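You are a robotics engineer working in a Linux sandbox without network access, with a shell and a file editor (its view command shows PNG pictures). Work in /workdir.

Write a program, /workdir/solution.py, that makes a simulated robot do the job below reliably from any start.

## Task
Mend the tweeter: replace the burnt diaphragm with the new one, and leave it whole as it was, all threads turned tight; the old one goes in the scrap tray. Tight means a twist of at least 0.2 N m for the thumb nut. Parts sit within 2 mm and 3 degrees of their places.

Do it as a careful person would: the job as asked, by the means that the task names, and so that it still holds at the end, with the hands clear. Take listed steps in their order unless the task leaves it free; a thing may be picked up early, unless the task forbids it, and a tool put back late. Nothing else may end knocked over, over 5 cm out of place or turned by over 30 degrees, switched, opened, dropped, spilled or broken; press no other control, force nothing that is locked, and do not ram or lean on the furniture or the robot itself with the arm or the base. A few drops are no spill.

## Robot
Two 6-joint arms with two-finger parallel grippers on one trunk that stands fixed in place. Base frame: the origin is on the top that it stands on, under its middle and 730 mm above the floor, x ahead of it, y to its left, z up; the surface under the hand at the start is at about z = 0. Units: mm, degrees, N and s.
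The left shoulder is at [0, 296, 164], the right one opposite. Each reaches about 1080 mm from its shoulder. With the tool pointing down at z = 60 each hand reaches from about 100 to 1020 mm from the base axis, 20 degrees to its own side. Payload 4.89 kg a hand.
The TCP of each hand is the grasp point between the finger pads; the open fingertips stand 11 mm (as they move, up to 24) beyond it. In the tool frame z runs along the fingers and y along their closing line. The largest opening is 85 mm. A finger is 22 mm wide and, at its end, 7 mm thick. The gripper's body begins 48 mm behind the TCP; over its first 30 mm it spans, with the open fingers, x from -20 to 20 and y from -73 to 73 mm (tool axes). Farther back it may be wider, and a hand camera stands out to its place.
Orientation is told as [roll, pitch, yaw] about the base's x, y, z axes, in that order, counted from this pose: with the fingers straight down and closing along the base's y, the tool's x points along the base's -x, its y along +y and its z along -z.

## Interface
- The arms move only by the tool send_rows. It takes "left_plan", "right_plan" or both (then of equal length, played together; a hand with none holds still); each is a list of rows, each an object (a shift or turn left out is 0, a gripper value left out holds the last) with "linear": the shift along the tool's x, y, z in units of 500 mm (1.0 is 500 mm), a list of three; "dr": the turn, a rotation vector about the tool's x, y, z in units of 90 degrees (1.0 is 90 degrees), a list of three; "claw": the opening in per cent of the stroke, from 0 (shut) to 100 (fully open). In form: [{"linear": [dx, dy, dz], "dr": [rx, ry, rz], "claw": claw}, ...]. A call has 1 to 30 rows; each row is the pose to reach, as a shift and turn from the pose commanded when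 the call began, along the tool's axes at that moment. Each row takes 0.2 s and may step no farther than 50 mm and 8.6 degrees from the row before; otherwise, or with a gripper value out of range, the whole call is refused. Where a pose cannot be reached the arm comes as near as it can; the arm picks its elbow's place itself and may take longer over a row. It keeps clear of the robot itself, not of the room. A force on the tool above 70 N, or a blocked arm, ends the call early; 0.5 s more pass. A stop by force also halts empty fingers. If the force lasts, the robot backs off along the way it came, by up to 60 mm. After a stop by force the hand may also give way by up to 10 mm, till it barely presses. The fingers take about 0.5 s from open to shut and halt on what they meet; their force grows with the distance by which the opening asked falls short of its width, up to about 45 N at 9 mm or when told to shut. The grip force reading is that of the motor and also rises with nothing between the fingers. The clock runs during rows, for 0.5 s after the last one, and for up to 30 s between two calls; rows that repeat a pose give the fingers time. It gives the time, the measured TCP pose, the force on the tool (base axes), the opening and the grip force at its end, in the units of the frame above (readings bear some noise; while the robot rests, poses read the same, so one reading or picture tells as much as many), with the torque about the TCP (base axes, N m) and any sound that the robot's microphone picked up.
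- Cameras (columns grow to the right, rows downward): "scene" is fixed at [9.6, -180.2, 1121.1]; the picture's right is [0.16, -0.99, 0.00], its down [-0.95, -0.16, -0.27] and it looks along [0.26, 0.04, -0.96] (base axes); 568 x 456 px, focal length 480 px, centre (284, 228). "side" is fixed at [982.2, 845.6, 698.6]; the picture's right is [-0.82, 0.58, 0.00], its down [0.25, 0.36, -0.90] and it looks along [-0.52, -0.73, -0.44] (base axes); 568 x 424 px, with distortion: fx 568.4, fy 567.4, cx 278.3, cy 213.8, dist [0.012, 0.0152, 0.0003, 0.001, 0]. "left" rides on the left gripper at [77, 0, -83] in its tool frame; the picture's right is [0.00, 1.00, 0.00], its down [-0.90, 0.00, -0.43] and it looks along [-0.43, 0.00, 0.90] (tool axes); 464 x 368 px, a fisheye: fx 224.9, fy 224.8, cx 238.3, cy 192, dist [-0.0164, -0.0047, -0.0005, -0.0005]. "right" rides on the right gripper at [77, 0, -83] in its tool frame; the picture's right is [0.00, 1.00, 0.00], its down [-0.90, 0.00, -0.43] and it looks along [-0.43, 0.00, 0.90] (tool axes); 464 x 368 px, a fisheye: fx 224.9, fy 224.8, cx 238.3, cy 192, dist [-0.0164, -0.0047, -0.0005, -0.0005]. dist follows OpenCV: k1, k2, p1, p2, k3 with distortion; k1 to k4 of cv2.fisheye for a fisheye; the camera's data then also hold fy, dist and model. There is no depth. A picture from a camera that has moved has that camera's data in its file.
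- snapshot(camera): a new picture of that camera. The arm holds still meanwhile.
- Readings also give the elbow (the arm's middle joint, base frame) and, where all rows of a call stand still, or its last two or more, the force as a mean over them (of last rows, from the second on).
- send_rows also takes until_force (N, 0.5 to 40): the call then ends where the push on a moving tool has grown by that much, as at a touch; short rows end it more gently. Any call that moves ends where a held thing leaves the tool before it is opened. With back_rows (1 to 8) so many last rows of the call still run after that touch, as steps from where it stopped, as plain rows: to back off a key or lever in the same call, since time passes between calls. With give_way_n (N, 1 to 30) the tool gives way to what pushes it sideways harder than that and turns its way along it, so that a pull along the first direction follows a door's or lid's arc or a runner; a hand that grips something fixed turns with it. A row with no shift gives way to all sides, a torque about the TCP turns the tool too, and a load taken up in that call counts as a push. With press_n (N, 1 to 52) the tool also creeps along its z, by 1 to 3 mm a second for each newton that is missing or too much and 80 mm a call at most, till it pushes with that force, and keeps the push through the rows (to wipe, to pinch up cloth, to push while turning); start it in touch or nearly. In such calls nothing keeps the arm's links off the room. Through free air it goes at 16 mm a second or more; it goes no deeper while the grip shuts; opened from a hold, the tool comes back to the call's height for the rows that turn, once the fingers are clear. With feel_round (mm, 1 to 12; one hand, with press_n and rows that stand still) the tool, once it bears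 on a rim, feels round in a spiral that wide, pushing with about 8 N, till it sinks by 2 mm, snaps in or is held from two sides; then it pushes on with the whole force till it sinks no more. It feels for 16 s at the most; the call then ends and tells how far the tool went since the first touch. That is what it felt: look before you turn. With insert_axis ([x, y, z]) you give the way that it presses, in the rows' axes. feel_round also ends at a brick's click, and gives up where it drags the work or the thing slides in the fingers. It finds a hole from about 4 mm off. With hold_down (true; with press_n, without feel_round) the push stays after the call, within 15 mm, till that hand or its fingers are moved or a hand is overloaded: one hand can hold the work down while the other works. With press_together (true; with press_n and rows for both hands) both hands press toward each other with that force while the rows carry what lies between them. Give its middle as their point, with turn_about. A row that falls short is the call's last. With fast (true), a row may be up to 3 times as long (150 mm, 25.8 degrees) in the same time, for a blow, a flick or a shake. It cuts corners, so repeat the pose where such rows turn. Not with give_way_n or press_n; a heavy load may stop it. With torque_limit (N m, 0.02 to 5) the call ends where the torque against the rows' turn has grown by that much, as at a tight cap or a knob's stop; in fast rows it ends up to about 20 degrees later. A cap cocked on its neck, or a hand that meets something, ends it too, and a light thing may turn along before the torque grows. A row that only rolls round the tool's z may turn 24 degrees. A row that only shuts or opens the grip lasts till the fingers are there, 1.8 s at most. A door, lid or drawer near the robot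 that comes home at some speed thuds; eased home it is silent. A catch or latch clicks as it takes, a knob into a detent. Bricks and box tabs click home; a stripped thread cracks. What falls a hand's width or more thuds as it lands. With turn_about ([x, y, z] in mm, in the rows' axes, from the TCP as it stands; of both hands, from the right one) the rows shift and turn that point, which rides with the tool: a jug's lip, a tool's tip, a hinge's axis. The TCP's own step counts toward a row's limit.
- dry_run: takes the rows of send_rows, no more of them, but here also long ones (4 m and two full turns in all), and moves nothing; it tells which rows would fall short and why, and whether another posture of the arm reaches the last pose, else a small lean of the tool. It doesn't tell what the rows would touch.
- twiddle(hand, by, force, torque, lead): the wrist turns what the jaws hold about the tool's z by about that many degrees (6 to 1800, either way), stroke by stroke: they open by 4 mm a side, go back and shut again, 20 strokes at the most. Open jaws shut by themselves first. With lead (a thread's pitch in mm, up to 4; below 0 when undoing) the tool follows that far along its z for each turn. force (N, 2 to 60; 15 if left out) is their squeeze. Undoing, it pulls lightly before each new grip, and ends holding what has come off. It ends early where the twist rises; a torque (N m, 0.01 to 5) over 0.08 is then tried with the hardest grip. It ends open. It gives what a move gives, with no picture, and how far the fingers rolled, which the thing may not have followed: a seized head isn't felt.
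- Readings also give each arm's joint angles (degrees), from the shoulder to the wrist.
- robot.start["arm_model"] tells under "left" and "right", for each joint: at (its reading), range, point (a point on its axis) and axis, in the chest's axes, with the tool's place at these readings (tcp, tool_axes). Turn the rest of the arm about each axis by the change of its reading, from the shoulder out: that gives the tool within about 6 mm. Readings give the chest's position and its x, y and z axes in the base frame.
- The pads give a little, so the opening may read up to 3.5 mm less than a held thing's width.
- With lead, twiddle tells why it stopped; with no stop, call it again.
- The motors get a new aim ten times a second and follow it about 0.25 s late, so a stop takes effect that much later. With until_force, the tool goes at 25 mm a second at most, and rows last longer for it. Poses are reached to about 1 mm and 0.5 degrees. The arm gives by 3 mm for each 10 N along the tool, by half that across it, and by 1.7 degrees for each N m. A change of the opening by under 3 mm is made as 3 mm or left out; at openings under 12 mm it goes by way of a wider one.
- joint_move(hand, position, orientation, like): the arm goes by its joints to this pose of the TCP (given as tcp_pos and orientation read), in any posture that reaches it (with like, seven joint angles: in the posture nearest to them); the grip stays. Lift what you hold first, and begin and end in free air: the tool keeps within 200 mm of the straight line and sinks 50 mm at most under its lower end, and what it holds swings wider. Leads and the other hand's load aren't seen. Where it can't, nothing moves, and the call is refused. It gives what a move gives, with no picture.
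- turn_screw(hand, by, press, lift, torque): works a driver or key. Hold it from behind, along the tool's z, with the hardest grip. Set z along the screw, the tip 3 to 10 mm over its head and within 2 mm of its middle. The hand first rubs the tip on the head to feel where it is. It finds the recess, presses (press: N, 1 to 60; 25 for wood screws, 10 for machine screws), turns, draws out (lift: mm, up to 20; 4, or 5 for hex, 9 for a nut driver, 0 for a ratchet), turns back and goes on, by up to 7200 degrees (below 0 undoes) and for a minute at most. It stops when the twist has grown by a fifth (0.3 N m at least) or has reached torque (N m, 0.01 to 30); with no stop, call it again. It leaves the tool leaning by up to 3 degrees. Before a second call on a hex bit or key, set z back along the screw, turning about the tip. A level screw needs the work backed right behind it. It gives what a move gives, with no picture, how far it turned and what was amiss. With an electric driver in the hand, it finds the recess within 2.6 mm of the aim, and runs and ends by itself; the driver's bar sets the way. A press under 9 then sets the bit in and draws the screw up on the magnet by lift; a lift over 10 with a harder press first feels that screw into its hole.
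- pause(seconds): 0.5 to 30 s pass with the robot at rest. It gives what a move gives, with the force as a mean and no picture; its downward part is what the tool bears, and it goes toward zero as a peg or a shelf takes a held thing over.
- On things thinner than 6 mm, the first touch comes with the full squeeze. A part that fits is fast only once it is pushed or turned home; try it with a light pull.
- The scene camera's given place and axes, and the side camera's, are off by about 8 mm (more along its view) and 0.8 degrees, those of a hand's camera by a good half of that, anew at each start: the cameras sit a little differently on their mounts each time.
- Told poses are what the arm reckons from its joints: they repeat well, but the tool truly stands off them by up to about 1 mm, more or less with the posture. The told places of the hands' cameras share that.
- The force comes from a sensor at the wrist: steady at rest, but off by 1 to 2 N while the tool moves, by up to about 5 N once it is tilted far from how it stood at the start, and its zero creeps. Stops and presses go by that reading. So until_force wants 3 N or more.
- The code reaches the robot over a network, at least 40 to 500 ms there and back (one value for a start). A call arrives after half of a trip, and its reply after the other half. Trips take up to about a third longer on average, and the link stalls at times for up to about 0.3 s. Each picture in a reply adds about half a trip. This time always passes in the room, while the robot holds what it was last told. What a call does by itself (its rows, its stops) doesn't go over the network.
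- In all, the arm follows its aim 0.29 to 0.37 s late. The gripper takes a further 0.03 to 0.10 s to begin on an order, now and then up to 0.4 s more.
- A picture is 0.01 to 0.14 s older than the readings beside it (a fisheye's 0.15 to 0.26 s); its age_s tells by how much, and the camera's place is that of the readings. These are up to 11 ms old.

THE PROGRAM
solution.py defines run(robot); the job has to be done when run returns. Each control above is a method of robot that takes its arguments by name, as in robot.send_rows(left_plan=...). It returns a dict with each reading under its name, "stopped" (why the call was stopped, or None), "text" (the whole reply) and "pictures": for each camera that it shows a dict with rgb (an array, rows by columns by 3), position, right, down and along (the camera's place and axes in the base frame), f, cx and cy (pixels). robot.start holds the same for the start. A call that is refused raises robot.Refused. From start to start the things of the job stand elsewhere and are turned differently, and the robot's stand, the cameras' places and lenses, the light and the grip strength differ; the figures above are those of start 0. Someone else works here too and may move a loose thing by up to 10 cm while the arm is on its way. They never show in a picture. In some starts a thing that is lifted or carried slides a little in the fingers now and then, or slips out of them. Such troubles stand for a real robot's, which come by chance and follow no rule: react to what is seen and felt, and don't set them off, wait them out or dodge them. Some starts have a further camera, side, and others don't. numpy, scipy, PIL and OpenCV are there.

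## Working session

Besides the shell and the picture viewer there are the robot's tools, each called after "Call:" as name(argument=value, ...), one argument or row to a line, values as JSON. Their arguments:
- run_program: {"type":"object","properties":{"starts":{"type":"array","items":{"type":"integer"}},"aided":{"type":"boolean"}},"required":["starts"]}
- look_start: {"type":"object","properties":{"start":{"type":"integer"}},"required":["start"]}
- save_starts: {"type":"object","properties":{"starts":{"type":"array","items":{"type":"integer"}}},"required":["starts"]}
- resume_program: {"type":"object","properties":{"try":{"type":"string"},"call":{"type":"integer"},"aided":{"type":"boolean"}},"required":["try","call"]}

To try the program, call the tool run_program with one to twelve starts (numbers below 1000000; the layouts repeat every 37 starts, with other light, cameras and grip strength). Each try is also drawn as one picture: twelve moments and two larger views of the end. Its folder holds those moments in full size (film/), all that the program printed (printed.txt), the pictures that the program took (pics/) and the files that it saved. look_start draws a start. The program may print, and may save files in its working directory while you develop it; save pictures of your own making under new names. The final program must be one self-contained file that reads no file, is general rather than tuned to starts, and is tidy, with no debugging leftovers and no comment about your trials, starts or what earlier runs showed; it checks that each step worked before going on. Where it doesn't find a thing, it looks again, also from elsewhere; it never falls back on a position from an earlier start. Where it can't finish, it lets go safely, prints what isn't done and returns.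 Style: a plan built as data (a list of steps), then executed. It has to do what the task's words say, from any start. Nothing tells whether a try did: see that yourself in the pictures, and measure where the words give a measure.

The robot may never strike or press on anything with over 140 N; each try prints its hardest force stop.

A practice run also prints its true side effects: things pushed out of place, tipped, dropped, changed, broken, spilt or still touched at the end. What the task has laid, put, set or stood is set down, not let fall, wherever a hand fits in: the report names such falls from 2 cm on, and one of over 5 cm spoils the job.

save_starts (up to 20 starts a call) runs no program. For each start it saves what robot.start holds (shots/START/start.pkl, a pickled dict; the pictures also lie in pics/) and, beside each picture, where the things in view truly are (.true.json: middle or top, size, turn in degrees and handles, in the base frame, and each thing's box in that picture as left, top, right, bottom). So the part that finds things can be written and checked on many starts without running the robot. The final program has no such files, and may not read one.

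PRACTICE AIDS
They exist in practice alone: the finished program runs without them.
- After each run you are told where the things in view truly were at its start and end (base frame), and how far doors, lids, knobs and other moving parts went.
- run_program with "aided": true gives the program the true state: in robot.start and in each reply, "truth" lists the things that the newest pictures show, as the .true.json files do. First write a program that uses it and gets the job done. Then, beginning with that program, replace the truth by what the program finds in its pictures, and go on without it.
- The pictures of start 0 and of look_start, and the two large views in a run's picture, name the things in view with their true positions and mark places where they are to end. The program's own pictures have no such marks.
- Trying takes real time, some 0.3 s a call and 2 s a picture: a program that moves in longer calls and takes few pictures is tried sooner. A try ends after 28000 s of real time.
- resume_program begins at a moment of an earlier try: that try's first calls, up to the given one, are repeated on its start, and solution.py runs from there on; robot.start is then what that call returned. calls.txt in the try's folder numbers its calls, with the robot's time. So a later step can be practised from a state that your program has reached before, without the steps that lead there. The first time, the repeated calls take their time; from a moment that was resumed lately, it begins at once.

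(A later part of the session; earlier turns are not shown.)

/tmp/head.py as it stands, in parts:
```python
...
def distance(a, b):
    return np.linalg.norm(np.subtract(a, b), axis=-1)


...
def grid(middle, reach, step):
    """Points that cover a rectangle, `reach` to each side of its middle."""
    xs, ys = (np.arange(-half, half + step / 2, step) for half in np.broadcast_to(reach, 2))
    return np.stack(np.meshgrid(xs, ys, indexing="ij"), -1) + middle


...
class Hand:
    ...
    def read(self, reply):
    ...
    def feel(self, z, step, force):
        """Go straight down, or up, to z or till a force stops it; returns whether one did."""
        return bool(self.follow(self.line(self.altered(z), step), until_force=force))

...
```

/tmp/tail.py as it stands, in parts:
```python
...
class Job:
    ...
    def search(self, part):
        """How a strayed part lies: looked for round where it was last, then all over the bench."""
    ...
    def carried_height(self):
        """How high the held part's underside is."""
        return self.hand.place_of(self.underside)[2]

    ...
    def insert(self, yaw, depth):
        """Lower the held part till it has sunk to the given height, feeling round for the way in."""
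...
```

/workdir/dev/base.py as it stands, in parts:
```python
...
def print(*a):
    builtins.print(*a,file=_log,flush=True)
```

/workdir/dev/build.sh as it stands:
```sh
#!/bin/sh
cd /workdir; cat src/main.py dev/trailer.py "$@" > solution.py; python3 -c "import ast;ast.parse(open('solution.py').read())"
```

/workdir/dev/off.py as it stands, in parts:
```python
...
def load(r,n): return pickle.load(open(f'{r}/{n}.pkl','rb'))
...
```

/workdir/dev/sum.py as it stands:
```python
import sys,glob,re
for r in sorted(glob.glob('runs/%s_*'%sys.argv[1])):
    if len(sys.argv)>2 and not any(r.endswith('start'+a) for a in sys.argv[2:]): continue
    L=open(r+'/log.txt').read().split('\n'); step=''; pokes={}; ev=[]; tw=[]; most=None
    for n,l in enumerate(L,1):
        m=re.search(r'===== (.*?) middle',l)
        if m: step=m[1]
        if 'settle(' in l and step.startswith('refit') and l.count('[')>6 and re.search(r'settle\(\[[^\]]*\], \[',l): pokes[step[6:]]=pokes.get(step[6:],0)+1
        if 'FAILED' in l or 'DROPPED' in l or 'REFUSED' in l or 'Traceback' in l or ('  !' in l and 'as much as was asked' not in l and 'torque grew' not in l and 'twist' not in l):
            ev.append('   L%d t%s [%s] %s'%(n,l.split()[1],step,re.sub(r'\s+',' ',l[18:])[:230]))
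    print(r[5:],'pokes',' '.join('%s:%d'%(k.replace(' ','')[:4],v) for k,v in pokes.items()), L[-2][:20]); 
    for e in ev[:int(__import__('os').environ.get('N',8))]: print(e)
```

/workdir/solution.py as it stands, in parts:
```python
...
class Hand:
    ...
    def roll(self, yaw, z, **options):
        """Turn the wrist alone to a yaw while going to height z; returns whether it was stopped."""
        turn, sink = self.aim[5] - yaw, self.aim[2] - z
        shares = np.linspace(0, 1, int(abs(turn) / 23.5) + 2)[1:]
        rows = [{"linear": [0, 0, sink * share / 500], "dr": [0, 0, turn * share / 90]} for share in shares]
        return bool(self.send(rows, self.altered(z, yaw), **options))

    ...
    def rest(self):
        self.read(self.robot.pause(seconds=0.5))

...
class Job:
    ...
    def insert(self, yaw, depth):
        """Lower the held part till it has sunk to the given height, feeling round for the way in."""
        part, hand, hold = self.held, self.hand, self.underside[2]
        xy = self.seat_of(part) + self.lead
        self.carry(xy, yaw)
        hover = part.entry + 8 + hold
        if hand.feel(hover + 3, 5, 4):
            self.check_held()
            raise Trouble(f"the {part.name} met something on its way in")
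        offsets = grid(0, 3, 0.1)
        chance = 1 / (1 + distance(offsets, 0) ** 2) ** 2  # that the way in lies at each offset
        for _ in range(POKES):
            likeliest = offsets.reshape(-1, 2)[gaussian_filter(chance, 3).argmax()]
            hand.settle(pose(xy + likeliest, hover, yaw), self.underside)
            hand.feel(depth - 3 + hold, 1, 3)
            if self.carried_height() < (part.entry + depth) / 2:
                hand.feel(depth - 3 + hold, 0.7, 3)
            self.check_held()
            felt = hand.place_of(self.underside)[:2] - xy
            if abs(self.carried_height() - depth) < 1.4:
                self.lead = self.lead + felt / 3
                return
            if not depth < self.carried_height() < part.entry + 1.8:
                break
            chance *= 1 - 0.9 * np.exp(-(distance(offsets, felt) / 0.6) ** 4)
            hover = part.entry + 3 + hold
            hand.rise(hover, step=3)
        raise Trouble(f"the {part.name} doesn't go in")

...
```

```bash
cd /workdir && cat > dev/t_pokes.py <<'E'
import re,glob,numpy as np,collections,pickle
ENTRY={'nut':89,'cover':64,'ring':63.5,'new':51}
ins=[]
for f in sorted(f for b in ('022','023','024','025','027','034','041') for f in glob.glob(f'runs/{b}_*/log.txt')):
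    step='';cur=None;hold=None
    for l in open(f):
        m=re.search(r'===== (.*?) middle',l)
        if m: step=m[1]; cur=None
        m=re.search(r'underside \[([^\]]*)\]',l)
        if m: hold=float(m[1].split()[2])
        m=re.search(r' insert\([-\d.]+, ([\d.]+)\)',l)
        if m and 'TROUBLE' not in l: cur=dict(f=f,kind=step.split()[1],depth=float(m[1]),pokes=[],hold=hold); ins.append(cur)
        m=re.search(r' settle\(\[([^\]]*)\], \[',l)
        if m and cur is not None: cur['aim']=np.array(m[1].split()[:2],float)
        m=re.search(r'feel\([\d.]+, (1|0.70), 3\).*? A\[([^\]]*)\] P\[([^\]]*)\]',l)
        if m and cur is not None:
            p=np.array(m[3].split(','),float); a=np.array(m[2].split(),float); p[2]-=cur['hold']
            rec=np.r_[p,a[:2]]
            if m[1]=='1': cur['pokes'].append(rec)
            else: cur['pokes'][-1]=rec
pickle.dump(ins,open('dev/pokes.pk','wb'))
for kind in ENTRY:
    I=[i for i in ins if i['kind']==kind and i['pokes']]
    good=[i for i in I if abs(i['pokes'][-1][2]-i['depth'])<1.4]
    n=np.array([len(i['pokes']) for i in good])
    print(kind,len(I),'ok',len(good),'pokes mean %.1f'%n.mean(),'>=5:',(n>=5).sum(),'>=10:',(n>=10).sum(),'max',n.max(),'failed with n pokes',[len(i['pokes']) for i in I if not any(i is g for g in good)])
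    rows=np.array([(ENTRY[kind]-p[2],np.hypot(*(p[:2]-i['pokes'][-1][:2]))) for i in good for p in i['pokes'][:-1]])
    for lo,hi in ((-3,-.5),(-.5,0),(0,.3),(.3,.6),(.6,1),(1,1.5),(1.5,9)):
        d=rows[(rows[:,0]>=lo)&(rows[:,0]<hi),1]
        if len(d): print('   sunk %4.1f..%3.1f n=%3d  distance to way in: median %.2f  10%% %.2f  90%% %.2f'%(lo,hi,len(d),np.median(d),*np.percentile(d,[10,90])))
E
python3 dev/t_pokes.py
```

```text
nut 165 ok 154 pokes mean 3.3 >=5: 31 >=10: 13 max 26 failed with n pokes [1, 14, 30, 1, 7, 7, 1, 15, 1, 30, 5]
   sunk -0.5..0.0 n= 68  distance to way in: median 2.07  10% 1.11  90% 2.94
   sunk  0.0..0.3 n=115  distance to way in: median 1.70  10% 1.09  90% 2.53
   sunk  0.3..0.6 n= 51  distance to way in: median 1.42  10% 0.72  90% 3.29
   sunk  0.6..1.0 n= 68  distance to way in: median 0.93  10% 0.42  90% 1.75
   sunk  1.0..1.5 n= 45  distance to way in: median 0.92  10% 0.44  90% 1.58
   sunk  1.5..9.0 n=  3  distance to way in: median 0.90  10% 0.90  90% 1.22
cover 56 ok 53 pokes mean 1.0 >=5: 0 >=10: 0 max 1 failed with n pokes [1, 1, 30]Traceback (most recent call last):
  File "/workdir/dev/t_pokes.py", line 29, in <module>
    d=rows[(rows[:,0]>=lo)&(rows[:,0]<hi),1]
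            ~~~~^^^^^
IndexError: too many indices for array: array is 1-dimensional, but 2 were indexed
```

```bash
cd /workdir && sed -i 's/for p in i\[.pokes.\]\[:-1\]\])$/for p in i["pokes"][:-1]]).reshape(-1,2)/' dev/t_pokes.py && python3 dev/t_pokes.py | tail -22 && python3 - <<'E'
import pickle,numpy as np
ins=pickle.load(open('/workdir/dev/pokes.pk','rb'))
good=[i for i in ins if i['kind']=='nut' and len(i['pokes'])>1 and abs(i['pokes'][-1][2]-i['depth'])<1.4]
# where the way in lay, from the first poke; and does the hand's deflection point there?
d=np.array([i['pokes'][-1][:2]-i['pokes'][0][:2] for i in good]); print('way in from first poke: mean',d.mean(0).round(2),'sd',d.std(0).round(2),'r pct',np.percentile(np.hypot(*d.T),[50,90,100]).round(2))
c=[]
for i in good:
    for p in i['pokes'][:-1]:
        if 89-p[2]>0.6:
            to=i['pokes'][-1][:2]-p[:2]; defl=-p[3:5]
            if np.hypot(*defl)>0.3: c.append(to@defl/np.hypot(*to)/np.hypot(*defl))
print(len(c),np.percentile(c,[10,25,50,75,90]).round(2))
for i in ins:
    if i['kind']=='nut' and i['pokes'] and abs(i['pokes'][-1][2]-i['depth'])>=1.4: print(i['f'][5:22],len(i['pokes']),'last height',round(i['pokes'][-1][2],1))
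E
```

```text
nut 165 ok 154 pokes mean 3.3 >=5: 31 >=10: 13 max 26 failed with n pokes [1, 14, 30, 1, 7, 7, 1, 15, 1, 30, 5]
   sunk -0.5..0.0 n= 68  distance to way in: median 2.07  10% 1.11  90% 2.94
   sunk  0.0..0.3 n=115  distance to way in: median 1.70  10% 1.09  90% 2.53
   sunk  0.3..0.6 n= 51  distance to way in: median 1.42  10% 0.72  90% 3.29
   sunk  0.6..1.0 n= 68  distance to way in: median 0.93  10% 0.42  90% 1.75
   sunk  1.0..1.5 n= 45  distance to way in: median 0.92  10% 0.44  90% 1.58
   sunk  1.5..9.0 n=  3  distance to way in: median 0.90  10% 0.90  90% 1.22
cover 56 ok 53 pokes mean 1.0 >=5: 0 >=10: 0 max 1 failed with n pokes [1, 1, 30]
ring 54 ok 54 pokes mean 1.6 >=5: 3 >=10: 0 max 6 failed with n pokes []
   sunk  0.0..0.3 n=  3  distance to way in: median 1.12  10% 0.91  90% 1.19
   sunk  0.3..0.6 n=  9  distance to way in: median 0.73  10% 0.22  90% 1.00
   sunk  0.6..1.0 n= 15  distance to way in: median 0.71  10% 0.36  90% 1.60
   sunk  1.0..1.5 n=  3  distance to way in: median 1.30  10% 0.84  90% 1.94
new 56 ok 56 pokes mean 1.9 >=5: 5 >=10: 0 max 9 failed with n pokes []
   sunk -0.5..0.0 n=  4  distance to way in: median 1.95  10% 1.80  90% 2.13
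   sunk  0.0..0.3 n=  7  distance to way in: median 1.43  10% 0.81  90% 2.22
   sunk  0.3..0.6 n= 10  distance to way in: median 1.10  10% 0.89  90% 1.45
   sunk  0.6..1.0 n= 14  distance to way in: median 0.93  10% 0.69  90% 1.24
   sunk  1.0..1.5 n= 15  distance to way in: median 0.78  10% 0.57  90% 1.03
way in from first poke: mean [-0.02 -0.51] sd [0.74 0.72] r pct [1.03 1.62 2.62]
84 [-0.93 -0.54  0.28  0.71  0.95]
024_start1053/log 1 last height 98.6
024_start1061/log 14 last height 91.0
025_start1069/log 30 last height 88.6
025_start1069/log 1 last height 82.4
027_start1077/log 7 last height 90.8
034_start1057/log 7 last height 91.0
041_start1061/log 1 last height 94.0
041_start386792/l 15 last height 91.1
041_start386792/l 1 last height 92.0
041_start386792/l 30 last height 89.0
041_start684021/l 5 last height 92.0
```

```bash
cd /workdir && cat > dev/t_pokes2.py <<'E'
import sys; sys.path.insert(0,'/workdir/src')
from main import *
import pickle
offsets=grid(0,3,0.1)
def update(chance,felt,sunk,gain,reach):
    d=distance(offsets,felt); chance=chance*(1-0.9*np.exp(-(d/0.6)**4))
    return chance*(1+gain*np.exp(-(d/reach)**4)) if sunk>0.55 else chance
# 1. on the logged pokes: how much of the belief lies within 0.5 mm of the real way in, before each poke
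ins=pickle.load(open('dev/pokes.pk','rb')); E={'nut':89,'cover':64,'ring':63.5,'new':51}
good=[i for i in ins if len(i['pokes'])>2 and abs(i['pokes'][-1][2]-i['depth'])<1.4]
for gain,reach in ((0,1),(1,1.4),(2,1.4),(4,1.4),(8,1.4),(4,1.1),(4,1.8)):
    s=[]
    for i in good:
        o=i['pokes'][0][:2]; c=1/(1+distance(offsets,0)**2)**2; near=distance(offsets,i['pokes'][-1][:2]-o)<0.5
        for p in i['pokes'][:-1]:
            c=update(c,p[:2]-o,E[i['kind']]-p[2],gain,reach); s.append(np.log(c[near].sum()/c.sum()))
    # 2. a simple model of the search
    rng=np.random.default_rng(0); n=[]
    for _ in range(500):
        true=rng.normal(0,rng.choice([0.5,1.0]),2); c=1/(1+distance(offsets,0)**2)**2
        for k in range(1,31):
            at=offsets.reshape(-1,2)[gaussian_filter(c,3).argmax()]+rng.normal(0,0.25,2); d=distance(at+rng.normal(0,0.15,2),true)
            if d<0.5: break
            c=update(c,at,float(rng.random()<np.interp(d,(0.9,1.7),(0.8,0.08))),gain,reach)
        n.append(k)
    print(gain,reach,'belief at way in %.3f'%np.exp(np.mean(s)),'| model pokes mean %.1f 90%% %d 99%% %d'%(np.mean(n),*np.percentile(n,[90,99])))
E
OMP_NUM_THREADS=1 python3 dev/t_pokes2.py
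```

```text
0 1 belief at way in 0.051 | model pokes mean 8.9 90% 27 99% 30
1 1.4 belief at way in 0.068 | model pokes mean 6.3 90% 15 99% 30
2 1.4 belief at way in 0.073 | model pokes mean 6.2 90% 14 99% 30
4 1.4 belief at way in 0.073 | model pokes mean 6.5 90% 15 99% 30
8 1.4 belief at way in 0.069 | model pokes mean 6.7 90% 15 99% 30
4 1.1 belief at way in 0.073 | model pokes mean 6.5 90% 16 99% 30
4 1.8 belief at way in 0.065 | model pokes mean 6.9 90% 16 99% 30
```

```bash
cd /workdir && cp src/main.py dev/main_v8.py && python3 - <<'E'
s=open('src/main.py').read()
def rep(a,b):
    global s
    assert s.count(a)==1,(s.count(a),a); s=s.replace(a,b)
rep('''            if self.carried_height() < (part.entry + depth) / 2:
                hand.feel(depth - 3 + hold, 0.7, 3)
''','''            if not (part.entry + depth) / 2 < self.carried_height() < part.entry + 1.8:  # it may go further
                hand.feel(depth - 3 + hold, 0.7, 3)
''')
rep('''            chance *= 1 - 0.9 * np.exp(-(distance(offsets, felt) / 0.6) ** 4)
''','''            chance *= 1 - 0.9 * np.exp(-(distance(offsets, felt) / 0.6) ** 4)
            if self.carried_height() < part.entry - 0.55:  # it has met the lip of the way in
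                chance *= 1 + 2 * np.exp(-(distance(offsets, felt) / 1.4) ** 4)
''')
open('src/main.py','w').write(s)
E
awk 'length>120' src/main.py; sh dev/build.sh
```

```text
(no output)
```

Call:
run_program(
  starts=[386792,1017,1054,1057,162674,243591,684021,1069],
  aided=true,
)

```text
start 386792: the program ran to its end; ended at 1251 s after 711 calls; force stops 0; side effects: none; picture: runs/042_start386792/film.png
truly, at the start (base frame, mm): tweeter magnet middle [147.0, -154.0, 45.0], turned -123.0 degrees; diaphragm middle [410.0, 153.0, 15.0], turned -86.0 degrees; back cover middle [147.0, -154.0, 73.0], turned -123.0 degrees; thumb nut middle [186.0, -179.0, 96.0], turned -123.0 degrees; thumb nut middle [150.0, -108.0, 96.0], turned -123.0 degrees; thumb nut middle [106.0, -175.0, 96.0], turned -123.0 degrees; scrap top [208.0, 113.0, 4.0], turned -81.0 degrees; red band t-shirt middle [268.0, -488.0, 27.0], its own corners (two of the hem, then the upper outer ends) [[188.0, -450.0, 2.0], [296.0, -590.0, 2.0], [317.0, -529.0, 25.0], [260.0, -394.0, 1.0]], the middle of its top edge [347.0, -509.0, 2.0], 21% lying open; tweeter leaflet middle [594.0, 30.0, 133.0], turned -90.0 degrees; duster middle [411.0, -269.0, 17.0], its own corners [[500.0, -216.0, 1.0], [453.0, -267.0, 1.0], [425.0, -354.0, 2.0], [423.0, -280.0, 47.0]], 30% lying open; white spares tray middle [410.0, 153.0, 8.0], turned -86.0 degrees; scrap tray middle [208.0, 113.0, 12.0], turned -81.0 degrees
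truly, at the end (base frame, mm): tweeter magnet middle [146.0, -153.0, 45.0], turned -124.0 degrees; diaphragm middle [145.0, -153.0, 59.0], turned -60.0 degrees; back cover middle [145.0, -153.0, 73.0], turned -124.0 degrees; thumb nut middle [184.0, -179.0, 96.0], turned -136.0 degrees; thumb nut middle [149.0, -107.0, 96.0], turned 128.0 degrees; thumb nut middle [104.0, -173.0, 96.0], turned 129.0 degrees; burnt diaphragm middle [209.0, 113.0, 15.0], turned -150.0 degrees; scrap top [208.0, 113.0, 4.0], turned -81.0 degrees; duster middle [411.0, -269.0, 17.0], its own corners [[500.0, -216.0, 1.0], [453.0, -267.0, 1.0], [425.0, -354.0, 2.0], [423.0, -280.0, 47.0]], 30% lying open; scrap tray middle [208.0, 113.0, 12.0], turned -81.0 degrees; red band t-shirt middle [268.0, -488.0, 27.0], its own corners (two of the hem, then the upper outer ends) [[188.0, -450.0, 2.0], [296.0, -590.0, 2.0], [317.0, -529.0, 25.0], [260.0, -394.0, 1.0]], the middle of its top edge [347.0, -509.0, 2.0], 21% lying open

start 1017: the program ran to its end; ended at 1259 s after 682 calls; force stops 0; side effects: none; picture: runs/042_start1017/film.png
truly, at the start (base frame, mm): tweeter magnet middle [305.0, -84.0, 45.0], turned -150.0 degrees; diaphragm middle [404.0, 167.0, 15.0], turned -94.0 degrees; back cover middle [305.0, -84.0, 73.0], turned -150.0 degrees; thumb nut middle [328.0, -123.0, 96.0], turned -150.0 degrees; thumb nut middle [328.0, -44.0, 96.0], turned -150.0 degrees; thumb nut middle [259.0, -84.0, 96.0], turned -150.0 degrees; scrap top [188.0, 161.0, 4.0], turned -99.0 degrees; tweeter leaflet middle [592.0, 28.0, 133.0], turned -89.0 degrees; white spares tray middle [404.0, 167.0, 8.0], turned -94.0 degrees; duster middle [411.0, -269.0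, 17.0], its own corners [[500.0, -216.0, 1.0], [453.0, -267.0, 1.0], [425.0, -354.0, 2.0], [423.0, -280.0, 47.0]], 30% lying open
truly, at the end (base frame, mm): tweeter magnet middle [304.0, -82.0, 45.0], turned -150.0 degrees; diaphragm middle [304.0, -81.0, 59.0], turned -94.0 degrees; back cover middle [304.0, -81.0, 73.0], turned -151.0 degrees; thumb nut middle [327.0, -122.0, 96.0], turned -82.0 degrees; thumb nut middle [327.0, -42.0, 96.0], turned -160.0 degrees; thumb nut middle [258.0, -81.0, 96.0], turned -163.0 degrees; burnt diaphragm middle [187.0, 162.0, 15.0], turned -150.0 degrees; scrap top [188.0, 161.0, 4.0], turned -99.0 degrees; duster middle [411.0, -269.0, 17.0], its own corners [[500.0, -216.0, 1.0], [453.0, -267.0, 1.0], [425.0, -354.0, 2.0], [423.0, -280.0, 47.0]], 30% lying open; tweeter leaflet middle [592.0, 28.0, 133.0], turned -89.0 degrees; white spares tray middle [404.0, 167.0, 8.0], turned -94.0 degrees

start 1054: the program ran to its end; ended at 1224 s after 678 calls; force stops 0; side effects: none; picture: runs/042_start1054/film.png
truly, at the start (base frame, mm): tweeter magnet middle [305.0, -84.0, 45.0], turned -150.0 degrees; diaphragm middle [404.0, 167.0, 15.0], turned -94.0 degrees; back cover middle [305.0, -84.0, 73.0], turned -150.0 degrees; thumb nut middle [328.0, -123.0, 96.0], turned -150.0 degrees; thumb nut middle [328.0, -44.0, 96.0], turned -150.0 degrees; thumb nut middle [259.0, -84.0, 96.0], turned -150.0 degrees; scrap top [188.0, 161.0, 4.0], turned -99.0 degrees; tweeter leaflet middle [592.0, 28.0, 133.0], turned -89.0 degrees; duster middle [411.0, -269.0, 17.0], its own corners [[500.0, -216.0, 1.0], [453.0, -267.0, 1.0], [425.0, -354.0, 2.0], [423.0, -280.0, 47.0]], 30% lying open;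 white spares tray middle [404.0, 167.0, 8.0], turned -94.0 degrees; red band t-shirt middle [268.0, -488.0, 27.0], its own corners (two of the hem, then the upper outer ends) [[188.0, -450.0, 2.0], [296.0, -590.0, 2.0], [317.0, -529.0, 25.0], [260.0, -394.0, 1.0]], the middle of its top edge [347.0, -509.0, 2.0], 21% lying open
truly, at the end (base frame, mm): tweeter magnet middle [303.0, -83.0, 45.0], turned -152.0 degrees; diaphragm middle [303.0, -82.0, 59.0], turned -96.0 degrees; back cover middle [303.0, -82.0, 73.0], turned -151.0 degrees; thumb nut middle [325.0, -123.0, 96.0], turned -69.0 degrees; thumb nut middle [327.0, -44.0, 96.0], turned -163.0 degrees; thumb nut middle [257.0, -82.0, 96.0], turned -164.0 degrees; burnt diaphragm middle [188.0, 161.0, 15.0], turned -150.0 degrees; scrap top [188.0, 161.0, 4.0], turned -99.0 degrees; duster middle [411.0, -269.0, 17.0], its own corners [[500.0, -216.0, 1.0], [453.0, -267.0, 1.0], [425.0, -354.0, 2.0], [423.0, -280.0, 47.0]], 30% lying open; tweeter leaflet middle [592.0, 28.0, 133.0], turned -89.0 degrees; white spares tray middle [404.0, 167.0, 8.0], turned -94.0 degrees

start 1057: the program ran to its end; ended at 1145 s after 654 calls; force stops 0; side effects: none; picture: runs/042_start1057/film.png
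truly, at the start (base frame, mm): tweeter magnet middle [296.0, -82.0, 45.0], turned -114.0 degrees; diaphragm middle [415.0, 194.0, 15.0], turned -90.0 degrees; back cover middle [296.0, -82.0, 73.0], turned -114.0 degrees; thumb nut middle [338.0, -101.0, 96.0], turned -114.0 degrees; thumb nut middle [291.0, -36.0, 96.0], turned -114.0 degrees; thumb nut middle [259.0, -108.0, 96.0], turned -114.0 degrees; scrap top [248.0, 187.0, 4.0], turned -80.0 degrees; tweeter leaflet middle [594.0, 30.0, 133.0], turned -90.0 degrees; white spares tray middle [415.0, 194.0, 8.0], turned -90.0 degrees; duster middle [411.0, -269.0, 17.0], its own corners [[500.0, -216.0, 1.0], [453.0, -267.0, 1.0], [425.0, -354.0, 2.0], [423.0, -280.0, 47.0]], 30% lying open; scrap tray middle [248.0, 187.0, 12.0], turned -80.0 degrees
truly, at the end (base frame, mm): tweeter magnet middle [297.0, -83.0, 45.0], turned -116.0 degrees; diaphragm middle [297.0, -83.0, 59.0], turned -116.0 degrees; back cover middle [297.0, -83.0, 73.0], turned -116.0 degrees; thumb nut middle [339.0, -103.0, 96.0], turned -119.0 degrees; thumb nut middle [294.0, -37.0, 96.0], turned -129.0 degrees; thumb nut middle [259.0, -109.0, 96.0], turned -124.0 degrees; burnt diaphragm middle [248.0, 187.0, 15.0], turned -90.0 degrees; scrap top [248.0, 187.0, 4.0], turned -80.0 degrees; duster middle [411.0, -269.0, 17.0], its own corners [[500.0, -216.0, 1.0], [453.0, -267.0, 1.0], [425.0, -354.0, 2.0], [423.0, -280.0, 47.0]], 30% lying open; tweeter leaflet middle [594.0, 30.0, 133.0], turned -90.0 degrees; scrap tray middle [248.0, 187.0, 12.0], turned -80.0 degrees; white spares tray middle [415.0, 194.0, 8.0], turned -90.0 degrees

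start 162674: the program ran to its end; ended at 1057 s after 676 calls; force stops 0; side effects: none; picture: runs/042_start162674/film.png
truly, at the start (base frame, mm): tweeter magnet middle [208.0, 9.0, 45.0], turned -96.0 degrees; diaphragm middle [398.0, 154.0, 15.0], turned -91.0 degrees; back cover middle [208.0, 9.0, 73.0], turned -96.0 degrees; thumb nut middle [254.0, 4.0, 96.0], turned -96.0 degrees; thumb nut middle [189.0, 51.0, 96.0], turned -96.0 degrees; thumb nut middle [181.0, -29.0, 96.0], turned -96.0 degrees; scrap top [201.0, 170.0, 4.0], turned -86.0 degrees; tweeter leaflet middle [591.0, 39.0, 133.0], turned -88.0 degrees; white spares tray middle [398.0, 154.0, 8.0], turned -91.0 degrees; duster middle [411.0, -269.0, 17.0], its own corners [[501.0, -216.0, 1.0], [453.0, -267.0, 1.0], [425.0, -354.0, 2.0], [424.0, -280.0, 47.0]], 30% lying open
truly, at the end (base frame, mm): tweeter magnet middle [207.0, 9.0, 45.0], turned -96.0 degrees; diaphragm middle [207.0, 9.0, 59.0], turned -96.0 degrees; back cover middle [207.0, 9.0, 73.0], turned -96.0 degrees; thumb nut middle [253.0, 4.0, 96.0], turned 153.0 degrees; thumb nut middle [188.0, 51.0, 96.0], turned -33.0 degrees; thumb nut middle [180.0, -29.0, 96.0], turned 148.0 degrees; burnt diaphragm middle [202.0, 170.0, 15.0], turned -90.0 degrees; scrap top [201.0, 170.0, 4.0], turned -86.0 degrees; scrap tray middle [201.0, 170.0, 12.0], turned -86.0 degrees; white spares tray middle [398.0, 154.0, 8.0], turned -91.0 degrees; tweeter leaflet middle [591.0, 39.0, 133.0], turned -88.0 degrees; string wax stick middle [-35.0, 110.0, 28.0], turned 163.0 degrees; duster middle [411.0, -269.0, 17.0], its own corners [[501.0, -216.0, 1.0], [453.0, -267.0, 1.0], [425.0, -354.0, 2.0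], [424.0, -280.0, 47.0]], 30% lying open

start 243591: the program ran to its end; ended at 1235 s after 765 calls; force stops 0; side effects: none; picture: runs/042_start243591/film.png
truly, at the start (base frame, mm): tweeter magnet middle [159.0, -68.0, 45.0], turned -82.0 degrees; diaphragm middle [405.0, 160.0, 15.0], turned -90.0 degrees; back cover middle [159.0, -68.0, 73.0], turned -82.0 degrees; thumb nut middle [204.0, -61.0, 96.0], turned -82.0 degrees; thumb nut middle [130.0, -32.0, 96.0], turned -82.0 degrees; thumb nut middle [142.0, -111.0, 96.0], turned -82.0 degrees; scrap top [174.0, 147.0, 4.0], turned 99.0 degrees; tweeter leaflet middle [582.0, 37.0, 133.0], turned -90.0 degrees; white spares tray middle [405.0, 160.0, 8.0], turned -90.0 degrees; duster middle [411.0, -269.0, 17.0], its own corners [[501.0, -216.0, 1.0], [453.0, -267.0, 1.0], [425.0, -354.0, 2.0], [424.0, -280.0, 47.0]], 30% lying open; red band t-shirt middle [268.0, -487.0, 27.0], its own corners (two of the hem, then the upper outer ends) [[188.0, -450.0, 2.0], [296.0, -590.0, 2.0], [317.0, -529.0, 25.0], [260.0, -394.0, 1.0]], the middle of its top edge [347.0, -508.0, 2.0], 21% lying open
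truly, at the end (base frame, mm): tweeter magnet middle [157.0, -67.0, 45.0], turned -83.0 degrees; diaphragm middle [157.0, -67.0, 59.0], turned -83.0 degrees; back cover middle [158.0, -67.0, 73.0], turned -83.0 degrees; thumb nut middle [203.0, -61.0, 96.0], turned 172.0 degrees; thumb nut middle [129.0, -31.0, 96.0], turned 176.0 degrees; thumb nut middle [139.0, -110.0, 96.0], turned 164.0 degrees; burnt diaphragm middle [174.0, 147.0, 15.0], turned -90.0 degrees; scrap top [174.0, 147.0, 4.0], turned 99.0 degrees; string wax stick middle [-35.0, 110.0, 28.0], turned 163.0 degrees; scrap tray middle [174.0, 147.0, 12.0], turned 99.0 degrees; duster middle [411.0, -269.0, 17.0], its own corners [[501.0, -216.0, 1.0], [453.0, -267.0, 1.0], [425.0, -354.0, 2.0], [424.0, -280.0, 47.0]], 30% lying open

start 684021: the program ran to its end; ended at 1277 s after 667 calls; force stops 0; side effects: none; picture: runs/042_start684021/film.png
truly, at the start (base frame, mm): tweeter magnet middle [208.0, -34.0, 45.0], turned -20.0 degrees; diaphragm middle [416.0, 185.0, 15.0], turned -89.0 degrees; back cover middle [208.0, -34.0, 73.0], turned -20.0 degrees; thumb nut middle [224.0, 9.0, 96.0], turned -20.0 degrees; thumb nut middle [163.0, -42.0, 96.0], turned -20.0 degrees; thumb nut middle [238.0, -70.0, 96.0], turned -20.0 degrees; scrap top [237.0, 197.0, 4.0], turned -72.0 degrees; duster middle [411.0, -269.0, 17.0], its own corners [[500.0, -216.0, 1.0], [453.0, -267.0, 1.0], [425.0, -354.0, 2.0], [423.0, -280.0, 47.0]], 30% lying open; tweeter leaflet middle [594.0, 30.0, 133.0], turned -90.0 degrees; white spares tray middle [416.0, 185.0, 8.0], turned -89.0 degrees
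truly, at the end (base frame, mm): tweeter magnet middle [209.0, -35.0, 45.0], turned -21.0 degrees; diaphragm middle [209.0, -34.0, 59.0], turned -81.0 degrees; back cover middle [210.0, -34.0, 73.0], turned -21.0 degrees; thumb nut middle [226.0, 8.0, 96.0], turned -137.0 degrees; thumb nut middle [164.0, -42.0, 96.0], turned -137.0 degrees; thumb nut middle [238.0, -71.0, 96.0], turned -134.0 degrees; burnt diaphragm middle [237.0, 197.0, 15.0], turned -30.0 degrees; scrap top [237.0, 197.0, 4.0], turned -72.0 degrees; duster middle [411.0, -269.0, 17.0], its own corners [[500.0, -216.0, 1.0], [453.0, -267.0, 1.0], [425.0, -354.0, 2.0], [423.0, -280.0, 47.0]], 30% lying open; scrap tray middle [237.0, 197.0, 12.0], turned -72.0 degrees; tweeter leaflet middle [594.0, 30.0, 133.0], turned -90.0 degrees; string wax stick middle [-35.0, 110.0, 28.0], turned 163.0 degrees; white spares tray middle [416.0, 185.0, 8.0], turned -89.0 degrees

start 1069: the program ran to its end; ended at 1458 s after 755 calls; force stops 0; side effects: none; picture: runs/042_start1069/film.png
truly, at the start (base frame, mm): tweeter magnet middle [313.0, -18.0, 45.0], turned -116.0 degrees; diaphragm middle [395.0, 167.0, 15.0], turned -98.0 degrees; back cover middle [313.0, -18.0, 73.0], turned -116.0 degrees; thumb nut middle [355.0, -38.0, 96.0], turned -116.0 degrees; thumb nut middle [310.0, 27.0, 96.0], turned -116.0 degrees; thumb nut middle [275.0, -44.0, 96.0], turned -116.0 degrees; scrap top [197.0, 211.0, 4.0], turned -65.0 degrees; tweeter leaflet middle [592.0, 27.0, 133.0], turned -91.0 degrees; duster middle [411.0, -269.0, 17.0], its own corners [[501.0, -216.0, 1.0], [453.0, -267.0, 1.0], [425.0, -354.0, 2.0], [424.0, -280.0, 47.0]], 30% lying open; white spares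 tray middle [395.0, 167.0, 8.0], turned -98.0 degrees
truly, at the end (base frame, mm): tweeter magnet middle [312.0, -17.0, 45.0], turned -117.0 degrees; diaphragm middle [312.0, -16.0, 59.0], turned -124.0 degrees; back cover middle [312.0, -16.0, 73.0], turned -117.0 degrees; thumb nut middle [353.0, -37.0, 96.0], turned -125.0 degrees; thumb nut middle [310.0, 29.0, 96.0], turned 135.0 degrees; thumb nut middle [273.0, -42.0, 96.0], turned -131.0 degrees; burnt diaphragm middle [197.0, 212.0, 15.0], turned -90.0 degrees; scrap top [197.0, 211.0, 4.0], turned -65.0 degrees; tweeter leaflet middle [592.0, 27.0, 133.0], turned -91.0 degrees; white spares tray middle [395.0, 167.0, 8.0], turned -98.0 degrees; duster middle [411.0, -269.0, 17.0], its own corners [[501.0, -216.0, 1.0], [453.0, -267.0, 1.0], [425.0, -354.0, 2.0], [424.0, -280.0, 47.0]], 30% lying open; scrap tray middle [197.0, 211.0, 12.0], turned -65.0 degrees
```

```bash
cd /workdir && cp dev/final_035.py solution.py && N=10 python3 dev/sum.py 042 | cut -c1-210
```

```text
042_start1017 pokes newd:1 ring:1 cove:1 nut1:4 nut2:1 nut3:4  682 1259.2  2437  E
042_start1054 pokes newd:1 ring:1 cove:1 nut1:3 nut2:2 nut3:2  678 1224.0  2364  E
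042_start1057 pokes newd:1 ring:3 cove:1 nut1:1 nut2:1 nut3:2  654 1145.0  2233  E
042_start1069 pokes newd:7 ring:2 cove:1 nut1:2 nut2:3 nut3:1  755 1457.7  2714  E
042_start162674 pokes newd:1 ring:1 cove:1 nut1:1 nut2:1 nut3:1  676 1056.5  2157  E
042_start243591 pokes newd:2 ring:1 cove:1 nut1:12 nut2:1 nut3:2  765 1235.2  2514  E
042_start386792 pokes newd:1 ring:1 cove:1 nut1:8 nut2:10 nut3:2  711 1251.0  2447  E
042_start684021 pokes newd:1 ring:1 cove:1 nut1:1 nut2:1 nut3:2  667 1276.4  2493  E
```

```bash
cd /workdir && python3 - <<'E'
import re,glob
v=[]
for f in sorted(glob.glob('runs/04[12]_*/log.txt')):
    step='';slack=None;most={}
    for l in open(f):
        m=re.search(r'===== (.*?) middle',l)
        if m: step=m[1]; slack=None
        if step.startswith('check_tight'):
            t=re.search(r' T\[[^,]*, [^,]*, ([-\d.]+)\]',l)
            if ' rest()' in l: slack=float(t[1]); most[step]=0
            elif ' roll(' in l and slack is not None: most[step]=max(most[step],float(t[1])-slack)
    v+=list(most.values())
print(len(v),'final twists: %.2f to %.2f'%(min(v),max(v)))
E
cp src/main.py solution.py; cp src/main.py dev/final_043.py; md5sum solution.py; grep -n "print(\|open(\|truth" solution.py; python3 - <<'E'
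import random,glob
used={int(r.split('start')[1].split('_')[0]) for r in glob.glob('/workdir/runs/*start*')}
r=random.SystemRandom(); s=[]
while len(s)<12:
    n=r.randrange(2000,1000000)
    if n not in used: s.append(n)
print(s,[n%37 for n in s])
E
```

```text
60 final twists: 0.35 to 0.45
83c3d6bee2e40e0b6d46ebd83d967f3d  solution.py
1352:            print(f"Stopped: {trouble}.")
1353:            print("Not done: " + "; ".join(title for title, _, _ in PLAN[index:]) + ".")
[53893, 161855, 616450, 786251, 418033, 911447, 379145, 388066, 93195, 784667, 891013, 891444] [21, 17, 30, 1, 7, 26, 6, 10, 29, 8, 16, 3]
```

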